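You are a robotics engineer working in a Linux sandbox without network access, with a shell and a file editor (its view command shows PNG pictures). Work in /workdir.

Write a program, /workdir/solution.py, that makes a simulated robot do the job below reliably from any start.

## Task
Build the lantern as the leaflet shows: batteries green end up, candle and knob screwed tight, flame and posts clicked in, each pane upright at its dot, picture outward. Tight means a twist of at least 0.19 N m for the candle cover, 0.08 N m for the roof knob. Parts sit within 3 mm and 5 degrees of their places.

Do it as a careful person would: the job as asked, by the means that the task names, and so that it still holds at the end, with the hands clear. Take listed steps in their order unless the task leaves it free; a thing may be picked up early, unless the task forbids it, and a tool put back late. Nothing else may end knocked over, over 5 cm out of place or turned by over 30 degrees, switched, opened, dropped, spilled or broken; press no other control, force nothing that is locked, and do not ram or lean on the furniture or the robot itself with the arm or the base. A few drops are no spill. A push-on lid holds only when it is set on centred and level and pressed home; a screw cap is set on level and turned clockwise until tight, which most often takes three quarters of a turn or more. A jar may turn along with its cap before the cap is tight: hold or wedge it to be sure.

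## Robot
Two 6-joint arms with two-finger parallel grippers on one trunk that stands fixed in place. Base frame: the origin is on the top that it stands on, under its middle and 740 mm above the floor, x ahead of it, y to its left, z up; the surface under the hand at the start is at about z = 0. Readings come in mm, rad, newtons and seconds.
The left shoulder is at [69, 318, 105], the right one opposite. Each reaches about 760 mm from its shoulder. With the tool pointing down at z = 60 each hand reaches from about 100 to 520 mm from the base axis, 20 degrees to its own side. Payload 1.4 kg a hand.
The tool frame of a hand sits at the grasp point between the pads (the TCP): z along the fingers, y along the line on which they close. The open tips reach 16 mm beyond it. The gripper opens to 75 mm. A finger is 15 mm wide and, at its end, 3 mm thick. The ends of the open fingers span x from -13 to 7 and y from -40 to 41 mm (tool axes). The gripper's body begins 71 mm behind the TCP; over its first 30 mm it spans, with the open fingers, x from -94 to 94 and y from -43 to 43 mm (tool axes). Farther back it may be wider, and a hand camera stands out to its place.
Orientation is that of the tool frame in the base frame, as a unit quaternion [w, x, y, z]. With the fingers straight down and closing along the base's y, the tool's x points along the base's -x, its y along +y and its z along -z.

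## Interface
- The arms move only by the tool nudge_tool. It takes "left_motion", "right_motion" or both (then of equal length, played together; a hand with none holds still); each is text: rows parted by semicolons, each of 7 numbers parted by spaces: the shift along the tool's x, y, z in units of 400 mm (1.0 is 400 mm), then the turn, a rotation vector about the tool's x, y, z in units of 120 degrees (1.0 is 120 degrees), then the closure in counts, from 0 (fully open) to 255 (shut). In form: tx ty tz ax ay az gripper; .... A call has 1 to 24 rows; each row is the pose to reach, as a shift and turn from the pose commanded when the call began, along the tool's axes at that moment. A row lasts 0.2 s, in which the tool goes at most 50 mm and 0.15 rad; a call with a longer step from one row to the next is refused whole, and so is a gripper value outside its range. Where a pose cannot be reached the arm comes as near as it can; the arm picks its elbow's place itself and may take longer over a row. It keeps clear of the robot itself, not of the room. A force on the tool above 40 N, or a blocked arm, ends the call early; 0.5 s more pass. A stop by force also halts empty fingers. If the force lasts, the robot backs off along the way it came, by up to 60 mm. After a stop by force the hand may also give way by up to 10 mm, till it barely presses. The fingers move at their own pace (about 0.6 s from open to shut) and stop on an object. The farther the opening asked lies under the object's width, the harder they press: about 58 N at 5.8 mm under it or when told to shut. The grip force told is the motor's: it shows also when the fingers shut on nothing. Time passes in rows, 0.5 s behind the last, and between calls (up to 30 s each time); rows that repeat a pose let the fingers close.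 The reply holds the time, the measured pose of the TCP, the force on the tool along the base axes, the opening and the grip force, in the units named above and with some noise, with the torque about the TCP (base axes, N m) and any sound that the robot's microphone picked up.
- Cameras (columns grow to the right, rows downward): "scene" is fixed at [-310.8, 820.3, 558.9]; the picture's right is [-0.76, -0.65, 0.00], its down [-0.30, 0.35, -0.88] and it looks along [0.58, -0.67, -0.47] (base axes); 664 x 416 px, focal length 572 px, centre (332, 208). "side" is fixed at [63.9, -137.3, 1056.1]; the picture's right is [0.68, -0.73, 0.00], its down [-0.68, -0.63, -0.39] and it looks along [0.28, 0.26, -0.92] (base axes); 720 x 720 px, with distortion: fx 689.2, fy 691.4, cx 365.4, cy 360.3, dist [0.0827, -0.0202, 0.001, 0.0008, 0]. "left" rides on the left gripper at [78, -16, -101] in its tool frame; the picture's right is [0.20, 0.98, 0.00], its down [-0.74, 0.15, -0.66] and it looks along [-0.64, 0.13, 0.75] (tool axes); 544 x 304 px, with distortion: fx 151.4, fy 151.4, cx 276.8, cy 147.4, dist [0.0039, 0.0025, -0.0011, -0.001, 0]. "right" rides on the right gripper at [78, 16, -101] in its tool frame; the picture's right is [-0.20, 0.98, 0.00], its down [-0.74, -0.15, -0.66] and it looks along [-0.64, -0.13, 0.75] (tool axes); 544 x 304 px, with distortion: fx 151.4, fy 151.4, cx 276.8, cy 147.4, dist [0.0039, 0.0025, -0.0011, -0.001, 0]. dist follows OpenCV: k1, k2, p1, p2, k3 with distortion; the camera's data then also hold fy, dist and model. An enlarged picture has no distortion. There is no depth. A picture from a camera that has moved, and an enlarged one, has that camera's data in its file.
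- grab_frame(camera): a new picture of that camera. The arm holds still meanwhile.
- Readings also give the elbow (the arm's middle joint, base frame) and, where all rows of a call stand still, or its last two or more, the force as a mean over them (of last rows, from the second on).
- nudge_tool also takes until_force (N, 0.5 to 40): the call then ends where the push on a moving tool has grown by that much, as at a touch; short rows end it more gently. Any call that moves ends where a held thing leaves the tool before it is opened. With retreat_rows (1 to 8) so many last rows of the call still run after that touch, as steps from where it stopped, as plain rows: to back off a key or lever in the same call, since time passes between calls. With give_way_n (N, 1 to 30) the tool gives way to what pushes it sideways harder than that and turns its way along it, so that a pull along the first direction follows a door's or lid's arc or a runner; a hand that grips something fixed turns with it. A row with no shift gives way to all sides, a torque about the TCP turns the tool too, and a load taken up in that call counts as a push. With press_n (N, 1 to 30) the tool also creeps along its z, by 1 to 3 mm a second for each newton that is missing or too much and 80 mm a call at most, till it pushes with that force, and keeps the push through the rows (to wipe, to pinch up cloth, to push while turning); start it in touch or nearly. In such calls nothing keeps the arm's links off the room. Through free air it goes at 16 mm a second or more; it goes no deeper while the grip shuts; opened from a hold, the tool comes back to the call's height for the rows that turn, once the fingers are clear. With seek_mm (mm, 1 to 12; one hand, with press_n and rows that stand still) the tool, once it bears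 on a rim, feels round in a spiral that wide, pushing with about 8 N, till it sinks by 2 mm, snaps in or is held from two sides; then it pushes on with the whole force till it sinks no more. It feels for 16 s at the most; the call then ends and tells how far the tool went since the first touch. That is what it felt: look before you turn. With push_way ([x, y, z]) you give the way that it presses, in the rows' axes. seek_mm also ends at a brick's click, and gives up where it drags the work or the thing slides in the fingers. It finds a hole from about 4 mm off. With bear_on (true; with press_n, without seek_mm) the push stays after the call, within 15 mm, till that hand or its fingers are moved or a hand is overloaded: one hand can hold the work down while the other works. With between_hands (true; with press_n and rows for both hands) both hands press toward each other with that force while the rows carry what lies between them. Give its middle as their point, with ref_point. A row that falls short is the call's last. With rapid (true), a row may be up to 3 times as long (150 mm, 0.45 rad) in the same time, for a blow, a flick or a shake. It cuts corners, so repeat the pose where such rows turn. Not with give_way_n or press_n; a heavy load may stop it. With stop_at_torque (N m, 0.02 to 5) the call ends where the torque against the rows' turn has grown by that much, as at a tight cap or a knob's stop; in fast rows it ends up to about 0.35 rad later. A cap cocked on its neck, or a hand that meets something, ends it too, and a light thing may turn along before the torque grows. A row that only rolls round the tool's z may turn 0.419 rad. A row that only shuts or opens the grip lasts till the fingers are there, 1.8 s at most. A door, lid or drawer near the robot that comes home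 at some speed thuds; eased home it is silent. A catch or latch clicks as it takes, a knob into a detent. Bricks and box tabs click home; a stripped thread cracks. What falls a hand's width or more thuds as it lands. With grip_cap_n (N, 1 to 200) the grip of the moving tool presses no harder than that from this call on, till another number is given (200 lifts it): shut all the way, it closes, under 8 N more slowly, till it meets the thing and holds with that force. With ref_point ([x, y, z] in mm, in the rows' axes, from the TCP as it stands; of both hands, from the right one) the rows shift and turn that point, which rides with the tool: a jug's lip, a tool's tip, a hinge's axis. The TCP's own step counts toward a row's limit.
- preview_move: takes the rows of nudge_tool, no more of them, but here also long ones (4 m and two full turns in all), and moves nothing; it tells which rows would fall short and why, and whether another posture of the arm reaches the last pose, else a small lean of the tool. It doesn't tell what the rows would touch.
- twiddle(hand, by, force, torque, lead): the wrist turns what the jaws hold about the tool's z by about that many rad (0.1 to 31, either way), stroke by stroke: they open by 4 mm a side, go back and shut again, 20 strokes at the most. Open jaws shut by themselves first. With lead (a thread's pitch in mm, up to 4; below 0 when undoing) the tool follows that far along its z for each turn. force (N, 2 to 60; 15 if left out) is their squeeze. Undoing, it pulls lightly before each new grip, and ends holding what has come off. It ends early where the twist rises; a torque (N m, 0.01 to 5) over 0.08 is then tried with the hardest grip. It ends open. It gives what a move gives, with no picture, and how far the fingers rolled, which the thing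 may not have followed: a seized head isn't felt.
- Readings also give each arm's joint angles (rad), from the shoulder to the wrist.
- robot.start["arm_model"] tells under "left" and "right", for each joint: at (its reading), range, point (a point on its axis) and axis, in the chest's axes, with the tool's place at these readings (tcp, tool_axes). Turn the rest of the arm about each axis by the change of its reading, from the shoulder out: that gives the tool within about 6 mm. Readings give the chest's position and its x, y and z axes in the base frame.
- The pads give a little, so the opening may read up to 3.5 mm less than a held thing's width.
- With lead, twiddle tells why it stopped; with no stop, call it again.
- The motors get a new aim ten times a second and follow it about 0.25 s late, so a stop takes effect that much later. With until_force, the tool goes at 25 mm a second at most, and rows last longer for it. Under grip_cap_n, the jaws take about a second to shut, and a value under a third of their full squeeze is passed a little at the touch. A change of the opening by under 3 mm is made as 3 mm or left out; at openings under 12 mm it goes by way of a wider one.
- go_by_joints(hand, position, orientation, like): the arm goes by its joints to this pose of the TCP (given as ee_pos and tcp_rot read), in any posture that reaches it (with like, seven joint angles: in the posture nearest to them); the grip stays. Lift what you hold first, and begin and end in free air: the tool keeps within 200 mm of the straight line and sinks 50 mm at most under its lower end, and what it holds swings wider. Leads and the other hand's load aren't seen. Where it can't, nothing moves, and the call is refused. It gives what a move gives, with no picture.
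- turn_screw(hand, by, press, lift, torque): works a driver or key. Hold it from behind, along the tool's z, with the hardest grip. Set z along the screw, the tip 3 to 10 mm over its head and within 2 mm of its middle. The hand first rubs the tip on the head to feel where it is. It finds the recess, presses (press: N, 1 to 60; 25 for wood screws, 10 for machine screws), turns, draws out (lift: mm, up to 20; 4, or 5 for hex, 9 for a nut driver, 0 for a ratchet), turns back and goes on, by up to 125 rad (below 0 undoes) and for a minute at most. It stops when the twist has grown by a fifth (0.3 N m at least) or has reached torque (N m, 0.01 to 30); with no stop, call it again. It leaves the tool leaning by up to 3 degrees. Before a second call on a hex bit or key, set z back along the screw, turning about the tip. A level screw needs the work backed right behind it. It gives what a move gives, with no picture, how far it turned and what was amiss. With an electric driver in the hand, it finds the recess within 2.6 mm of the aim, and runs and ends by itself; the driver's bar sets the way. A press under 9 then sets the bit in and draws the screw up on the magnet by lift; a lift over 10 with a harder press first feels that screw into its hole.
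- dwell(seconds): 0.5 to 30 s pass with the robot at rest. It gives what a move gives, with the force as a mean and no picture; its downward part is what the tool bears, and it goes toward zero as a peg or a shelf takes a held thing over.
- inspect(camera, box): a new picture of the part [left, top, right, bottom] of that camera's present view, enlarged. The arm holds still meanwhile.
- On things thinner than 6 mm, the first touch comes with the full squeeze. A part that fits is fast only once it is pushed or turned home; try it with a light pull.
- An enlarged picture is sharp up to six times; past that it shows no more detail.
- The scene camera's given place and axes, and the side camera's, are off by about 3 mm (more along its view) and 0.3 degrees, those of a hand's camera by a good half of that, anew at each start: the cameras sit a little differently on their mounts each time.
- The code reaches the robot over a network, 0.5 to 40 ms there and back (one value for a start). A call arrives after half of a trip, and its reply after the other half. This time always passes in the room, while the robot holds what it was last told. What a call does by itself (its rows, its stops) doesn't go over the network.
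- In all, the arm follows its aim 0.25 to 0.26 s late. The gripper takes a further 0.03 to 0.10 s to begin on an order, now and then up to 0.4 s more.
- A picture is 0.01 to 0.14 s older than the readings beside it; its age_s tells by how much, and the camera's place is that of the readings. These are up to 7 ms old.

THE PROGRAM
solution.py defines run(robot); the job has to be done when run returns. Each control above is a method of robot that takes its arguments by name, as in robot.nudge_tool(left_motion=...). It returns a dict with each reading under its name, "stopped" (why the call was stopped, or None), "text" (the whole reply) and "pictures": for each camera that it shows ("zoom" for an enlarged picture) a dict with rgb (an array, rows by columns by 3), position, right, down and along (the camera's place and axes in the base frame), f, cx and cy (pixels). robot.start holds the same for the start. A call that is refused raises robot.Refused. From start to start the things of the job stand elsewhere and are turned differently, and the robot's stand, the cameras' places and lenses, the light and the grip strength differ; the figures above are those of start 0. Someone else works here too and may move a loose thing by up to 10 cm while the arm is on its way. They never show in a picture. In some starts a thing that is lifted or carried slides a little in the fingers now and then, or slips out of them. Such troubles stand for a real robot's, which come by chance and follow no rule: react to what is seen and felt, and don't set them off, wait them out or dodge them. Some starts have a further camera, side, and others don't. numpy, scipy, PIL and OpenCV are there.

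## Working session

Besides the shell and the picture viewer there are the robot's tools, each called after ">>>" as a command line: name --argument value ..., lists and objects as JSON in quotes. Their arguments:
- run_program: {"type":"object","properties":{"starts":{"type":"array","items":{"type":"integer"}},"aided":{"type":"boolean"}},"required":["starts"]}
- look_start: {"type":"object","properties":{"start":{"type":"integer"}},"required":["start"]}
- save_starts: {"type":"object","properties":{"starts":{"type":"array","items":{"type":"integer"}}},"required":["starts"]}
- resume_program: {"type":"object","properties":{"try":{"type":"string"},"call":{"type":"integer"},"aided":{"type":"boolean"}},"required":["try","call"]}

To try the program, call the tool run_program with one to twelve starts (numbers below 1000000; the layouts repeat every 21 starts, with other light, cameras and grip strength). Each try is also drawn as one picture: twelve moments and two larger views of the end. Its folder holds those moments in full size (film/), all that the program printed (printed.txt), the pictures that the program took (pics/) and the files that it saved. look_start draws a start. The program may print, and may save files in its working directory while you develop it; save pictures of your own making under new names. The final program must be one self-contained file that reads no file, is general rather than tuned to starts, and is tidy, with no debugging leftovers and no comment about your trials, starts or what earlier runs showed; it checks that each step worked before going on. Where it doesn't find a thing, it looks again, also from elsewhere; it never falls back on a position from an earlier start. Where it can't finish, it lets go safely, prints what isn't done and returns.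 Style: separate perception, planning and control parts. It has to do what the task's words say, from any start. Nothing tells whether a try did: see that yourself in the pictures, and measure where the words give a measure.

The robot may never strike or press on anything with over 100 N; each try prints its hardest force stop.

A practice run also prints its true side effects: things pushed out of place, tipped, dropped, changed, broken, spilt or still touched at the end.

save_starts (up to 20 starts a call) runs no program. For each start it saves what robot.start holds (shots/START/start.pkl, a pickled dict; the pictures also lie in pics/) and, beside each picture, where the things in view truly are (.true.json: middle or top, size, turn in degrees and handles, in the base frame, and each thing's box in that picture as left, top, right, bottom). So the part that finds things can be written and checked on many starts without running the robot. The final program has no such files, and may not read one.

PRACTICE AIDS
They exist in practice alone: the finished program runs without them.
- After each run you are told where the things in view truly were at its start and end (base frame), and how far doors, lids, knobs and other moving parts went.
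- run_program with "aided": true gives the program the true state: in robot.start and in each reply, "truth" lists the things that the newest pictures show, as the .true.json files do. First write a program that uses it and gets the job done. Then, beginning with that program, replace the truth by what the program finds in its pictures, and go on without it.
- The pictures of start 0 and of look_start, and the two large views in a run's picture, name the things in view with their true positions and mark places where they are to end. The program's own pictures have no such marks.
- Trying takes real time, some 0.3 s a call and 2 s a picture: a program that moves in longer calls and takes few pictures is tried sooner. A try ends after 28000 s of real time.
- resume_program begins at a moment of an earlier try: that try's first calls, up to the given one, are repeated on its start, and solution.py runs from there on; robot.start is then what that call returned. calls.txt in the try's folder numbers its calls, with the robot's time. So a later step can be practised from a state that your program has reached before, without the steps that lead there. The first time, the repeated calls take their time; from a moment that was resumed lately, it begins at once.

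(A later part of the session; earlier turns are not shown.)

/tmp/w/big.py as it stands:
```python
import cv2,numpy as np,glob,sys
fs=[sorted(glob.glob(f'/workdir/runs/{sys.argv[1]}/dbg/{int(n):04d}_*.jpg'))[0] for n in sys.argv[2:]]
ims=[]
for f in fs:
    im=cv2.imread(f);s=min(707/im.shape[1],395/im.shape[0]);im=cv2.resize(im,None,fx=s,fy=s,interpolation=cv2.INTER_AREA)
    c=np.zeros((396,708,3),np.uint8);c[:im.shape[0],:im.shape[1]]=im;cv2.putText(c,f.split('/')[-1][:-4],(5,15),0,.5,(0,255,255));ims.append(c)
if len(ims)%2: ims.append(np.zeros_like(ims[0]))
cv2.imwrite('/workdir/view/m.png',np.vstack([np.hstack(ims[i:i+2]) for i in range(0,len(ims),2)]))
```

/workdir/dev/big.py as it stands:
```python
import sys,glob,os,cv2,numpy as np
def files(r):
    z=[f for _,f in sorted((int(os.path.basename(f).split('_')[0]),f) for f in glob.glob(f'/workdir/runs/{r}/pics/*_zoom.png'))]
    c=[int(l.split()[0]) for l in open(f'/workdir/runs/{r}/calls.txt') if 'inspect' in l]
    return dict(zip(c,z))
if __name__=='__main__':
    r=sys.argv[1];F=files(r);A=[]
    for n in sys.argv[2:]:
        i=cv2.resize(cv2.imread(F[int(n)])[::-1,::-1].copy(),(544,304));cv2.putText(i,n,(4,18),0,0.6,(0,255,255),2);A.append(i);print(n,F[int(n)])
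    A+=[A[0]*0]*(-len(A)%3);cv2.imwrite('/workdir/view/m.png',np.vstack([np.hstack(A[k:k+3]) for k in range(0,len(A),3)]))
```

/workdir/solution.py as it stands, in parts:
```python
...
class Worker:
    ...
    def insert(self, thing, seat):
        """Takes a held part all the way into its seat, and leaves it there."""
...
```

View /workdir/view/a.png

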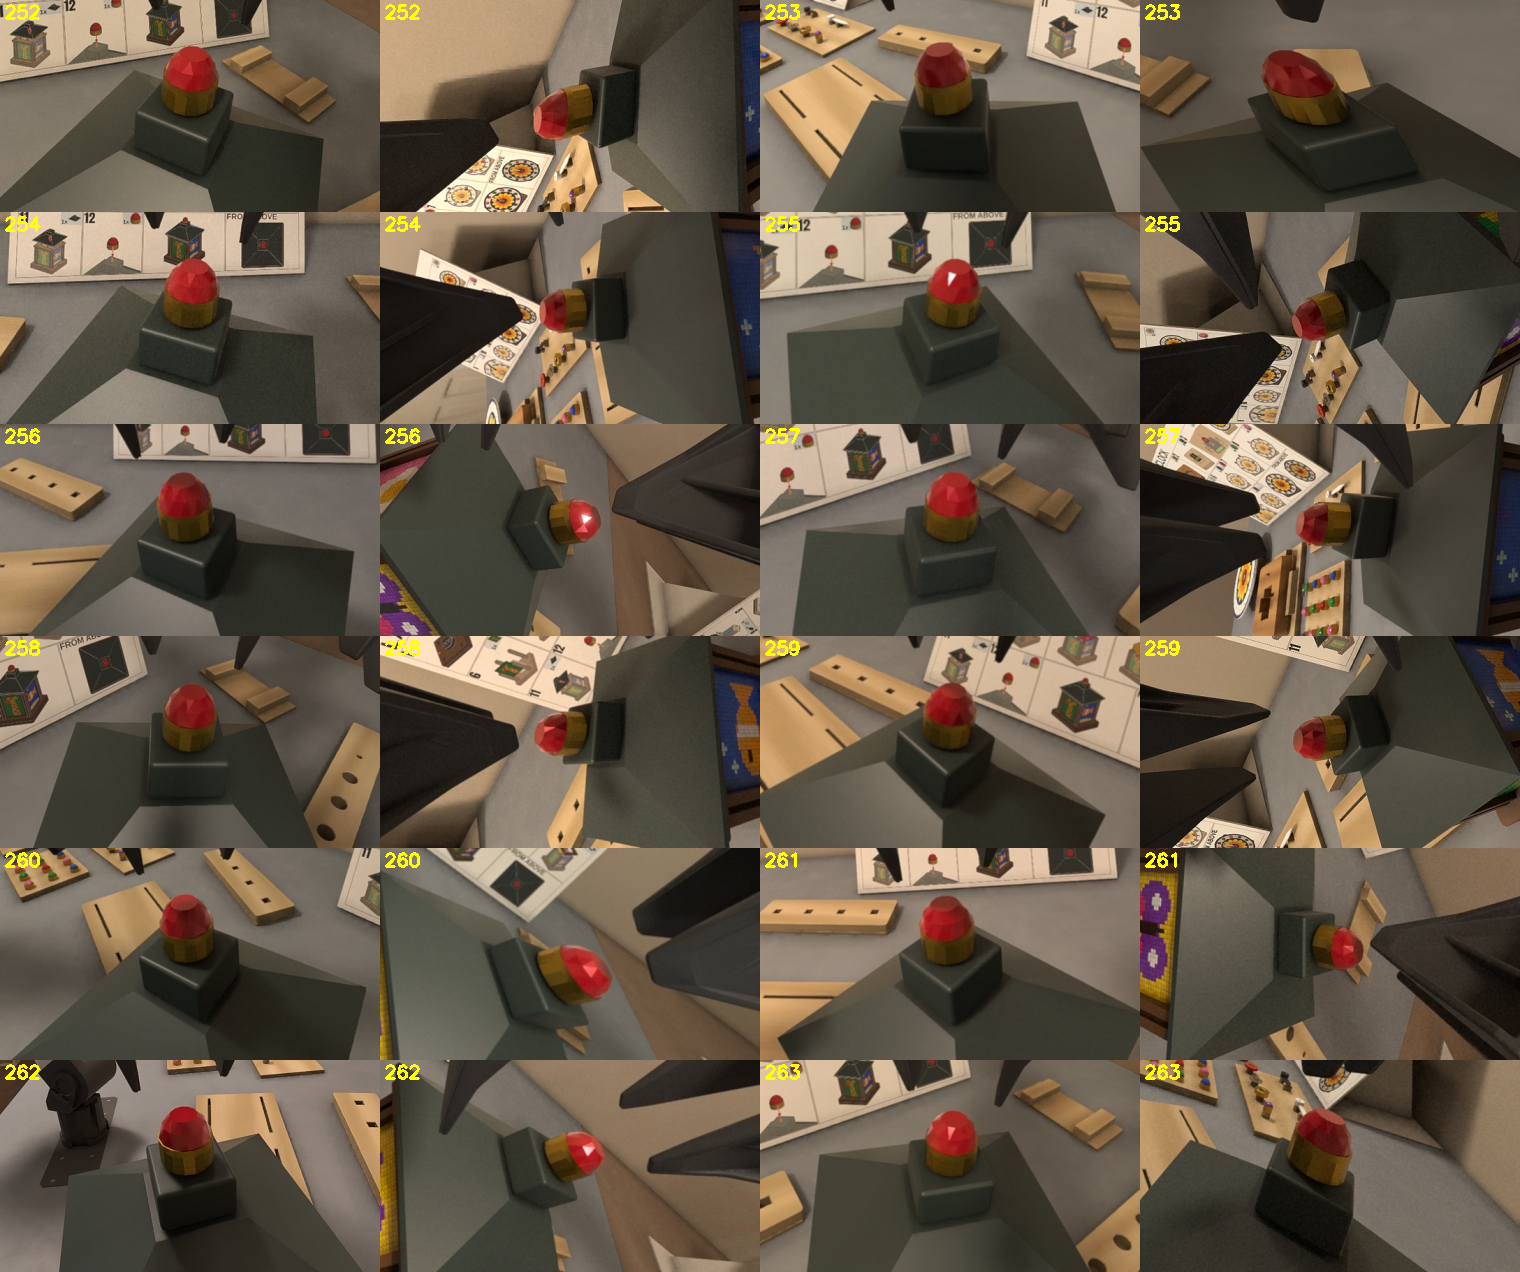

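View /workdir/view/b.png

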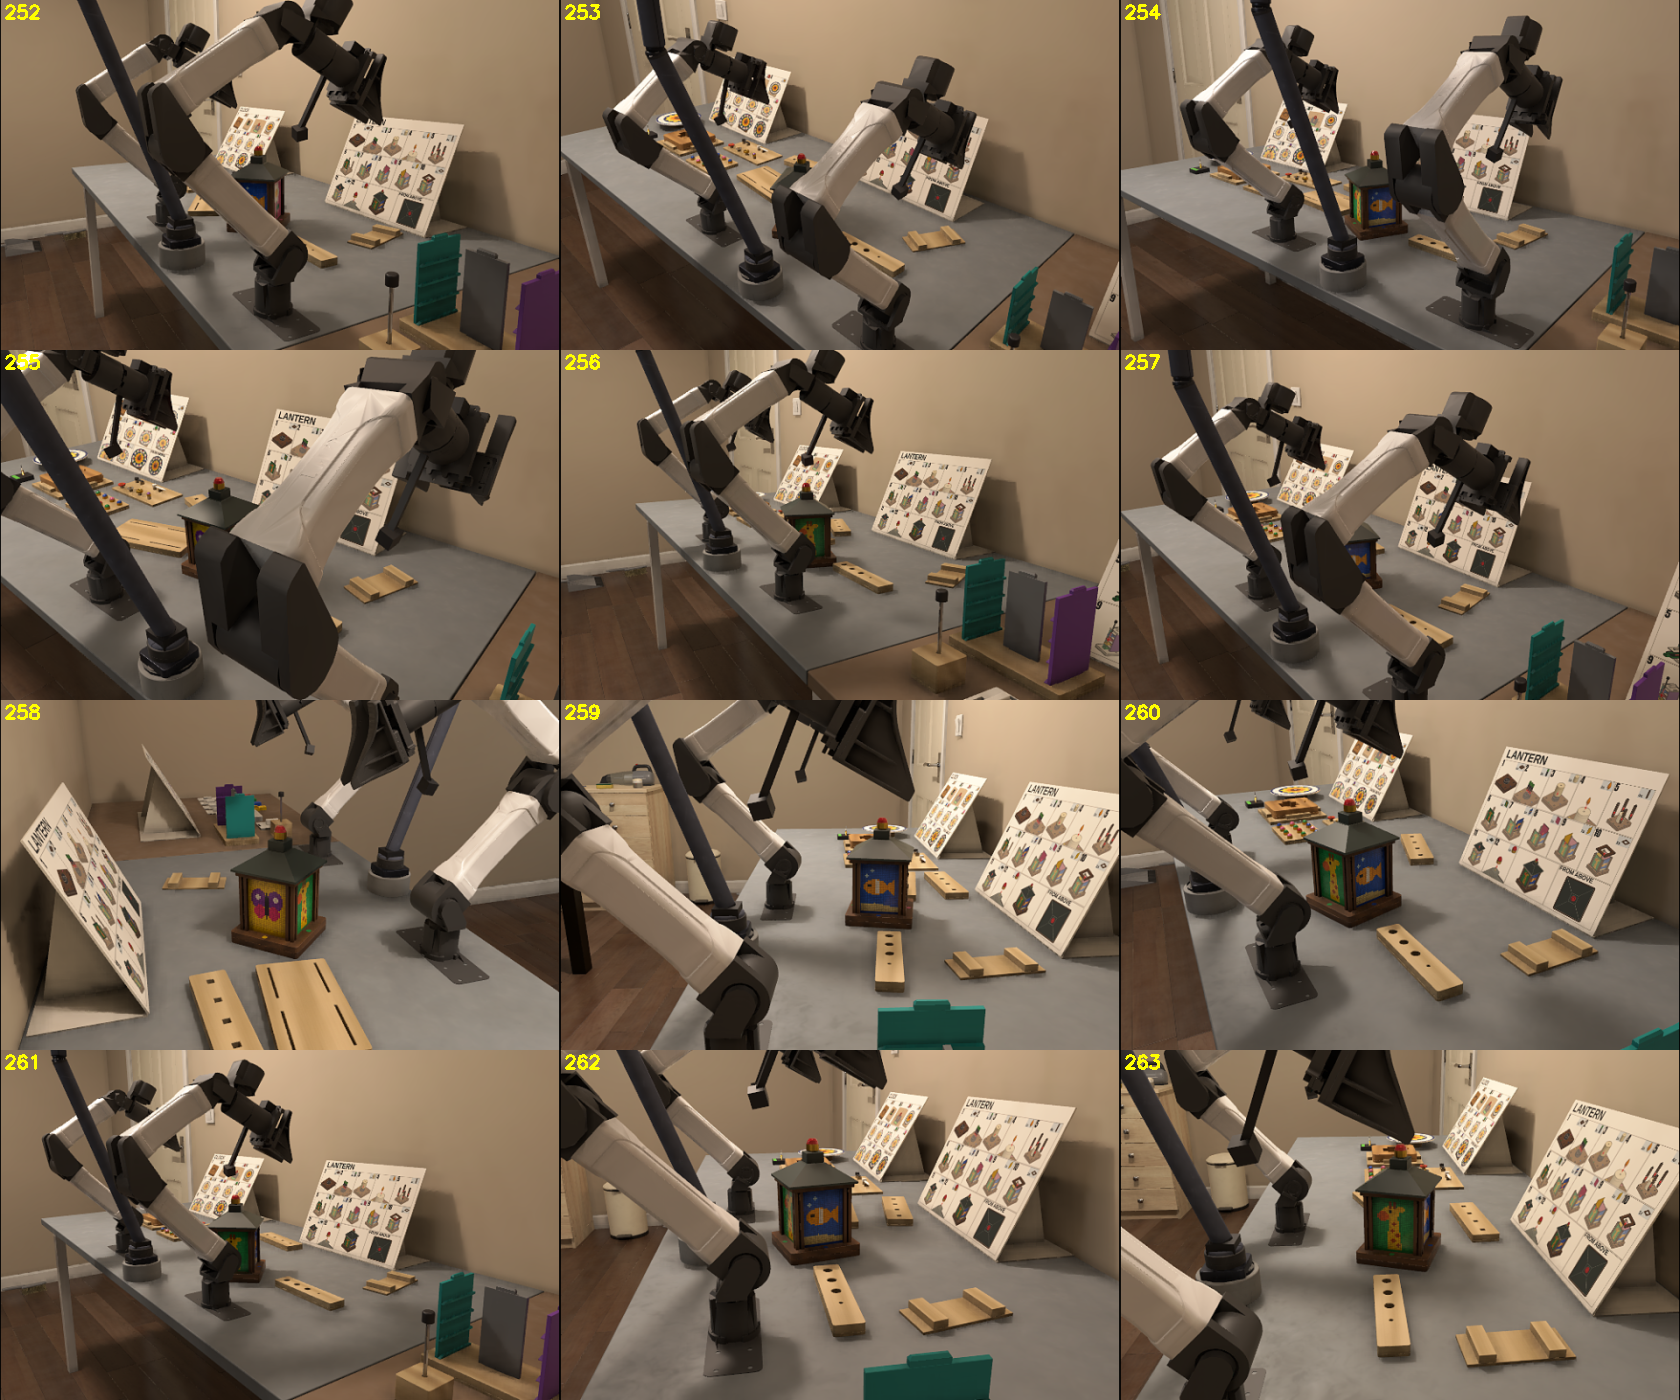

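```bash
cd /workdir && python - <<'E'
import sys,cv2,numpy as np
sys.path.insert(0,'dev')
from big import files
R=[]
for s,lo,hi in((253,205,290),(259,205,290),(260,205,290),(261,250,340),(263,225,360)):
    F=files(f'073_start{s}');L=[n for n in F if lo<=n<=hi];L=[L[int(k)] for k in np.linspace(0,len(L)-1,6)];A=[]
    for n in L:
        i=cv2.resize(cv2.imread(F[n])[::-1,::-1].copy(),(300,168),interpolation=cv2.INTER_AREA);cv2.putText(i,f'{s} c{n}',(4,16),0,0.5,(0,255,255),2);A.append(i)
    R.append(np.hstack(A))
cv2.imwrite('view/m.png',np.vstack(R))
E
grep -nE "#" solution.py | grep -v "^[0-9]*:# ====" | cut -c1-110; grep -niE "trial|debug|earlier run|start [0-9]|truth" solution.py | cut -c1-140
```

```text
20:# Geometry
166:# Models: shapes
169:# Log brightness, log red/green and log blue/green against the table top, and their spreads.
351:# Models: the kit
475:# Models: the robot
487:# For each joint: the step that leads to it, its axis, its sense and its angle at a reading of zero.
492:# The robot's mast and mounting plates, and the wall; and the room that is kept out of until the table has
622:# Balls that fill the links, by the frame that carries them.
641:# Perception: pictures, and fitting models to their edges
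882:# Perception: a rough search by colours
941:# Perception: the belief about arms, cameras and things
1176:# Perception: looking at things
1360:# Perception: finding things
1430:    # ---- what is known
1463:    # ---- sighting known things
1546:    # ---- searching
1725:# Planning: room to move, routes, grips and viewpoints
1730:# Read postures of the left arm from which its camera overlooks the table; the right arm's are their mirr
2254:# Control: moving the arms
2458:# Control: handling parts
2477:    # ---- looking
2550:    # ---- taking and letting go
2658:    # ---- seating
2833:    # ---- turning
2930:# Control: taking the cameras round the table
3040:# The job
2045:    lift, usual, trials = hover_for(thing.kind, belief.frame(thing), tools), open_for(thing.kind), []
2048:        trials.append((rate(Room(belief, hand, opening, other=REST), tools, 16, lift, push=push) + again, opening))
2049:        if trials[-1][0].min() < RISKY:
2051:    return min(trials, key=lambda trial: trial[0].min())
```

View /workdir/view/m.png

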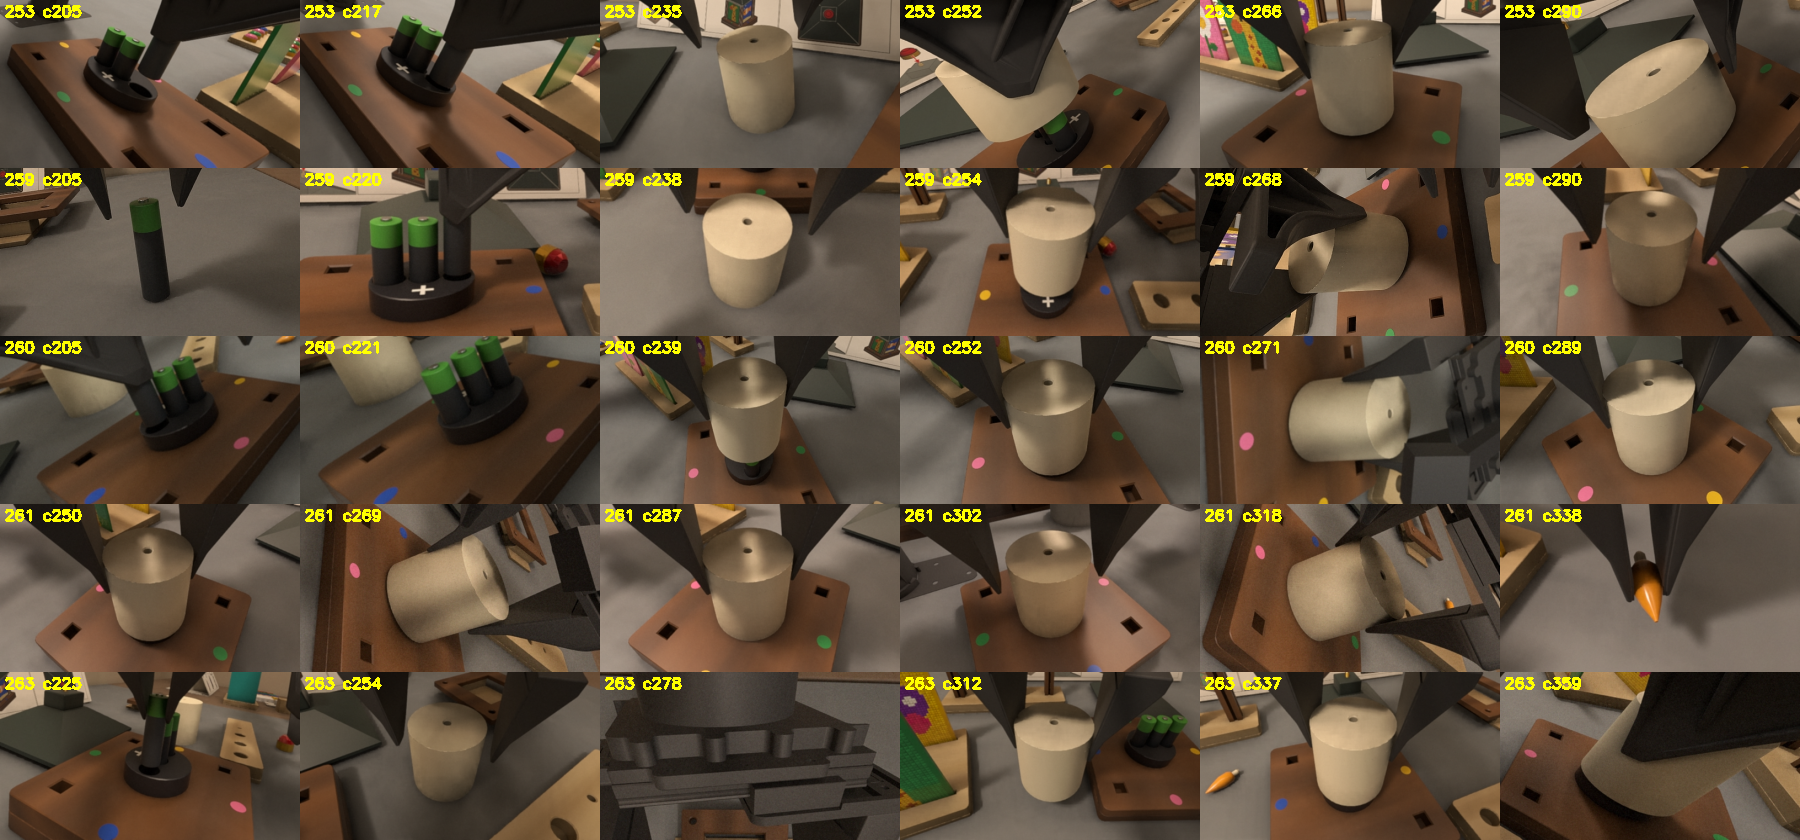

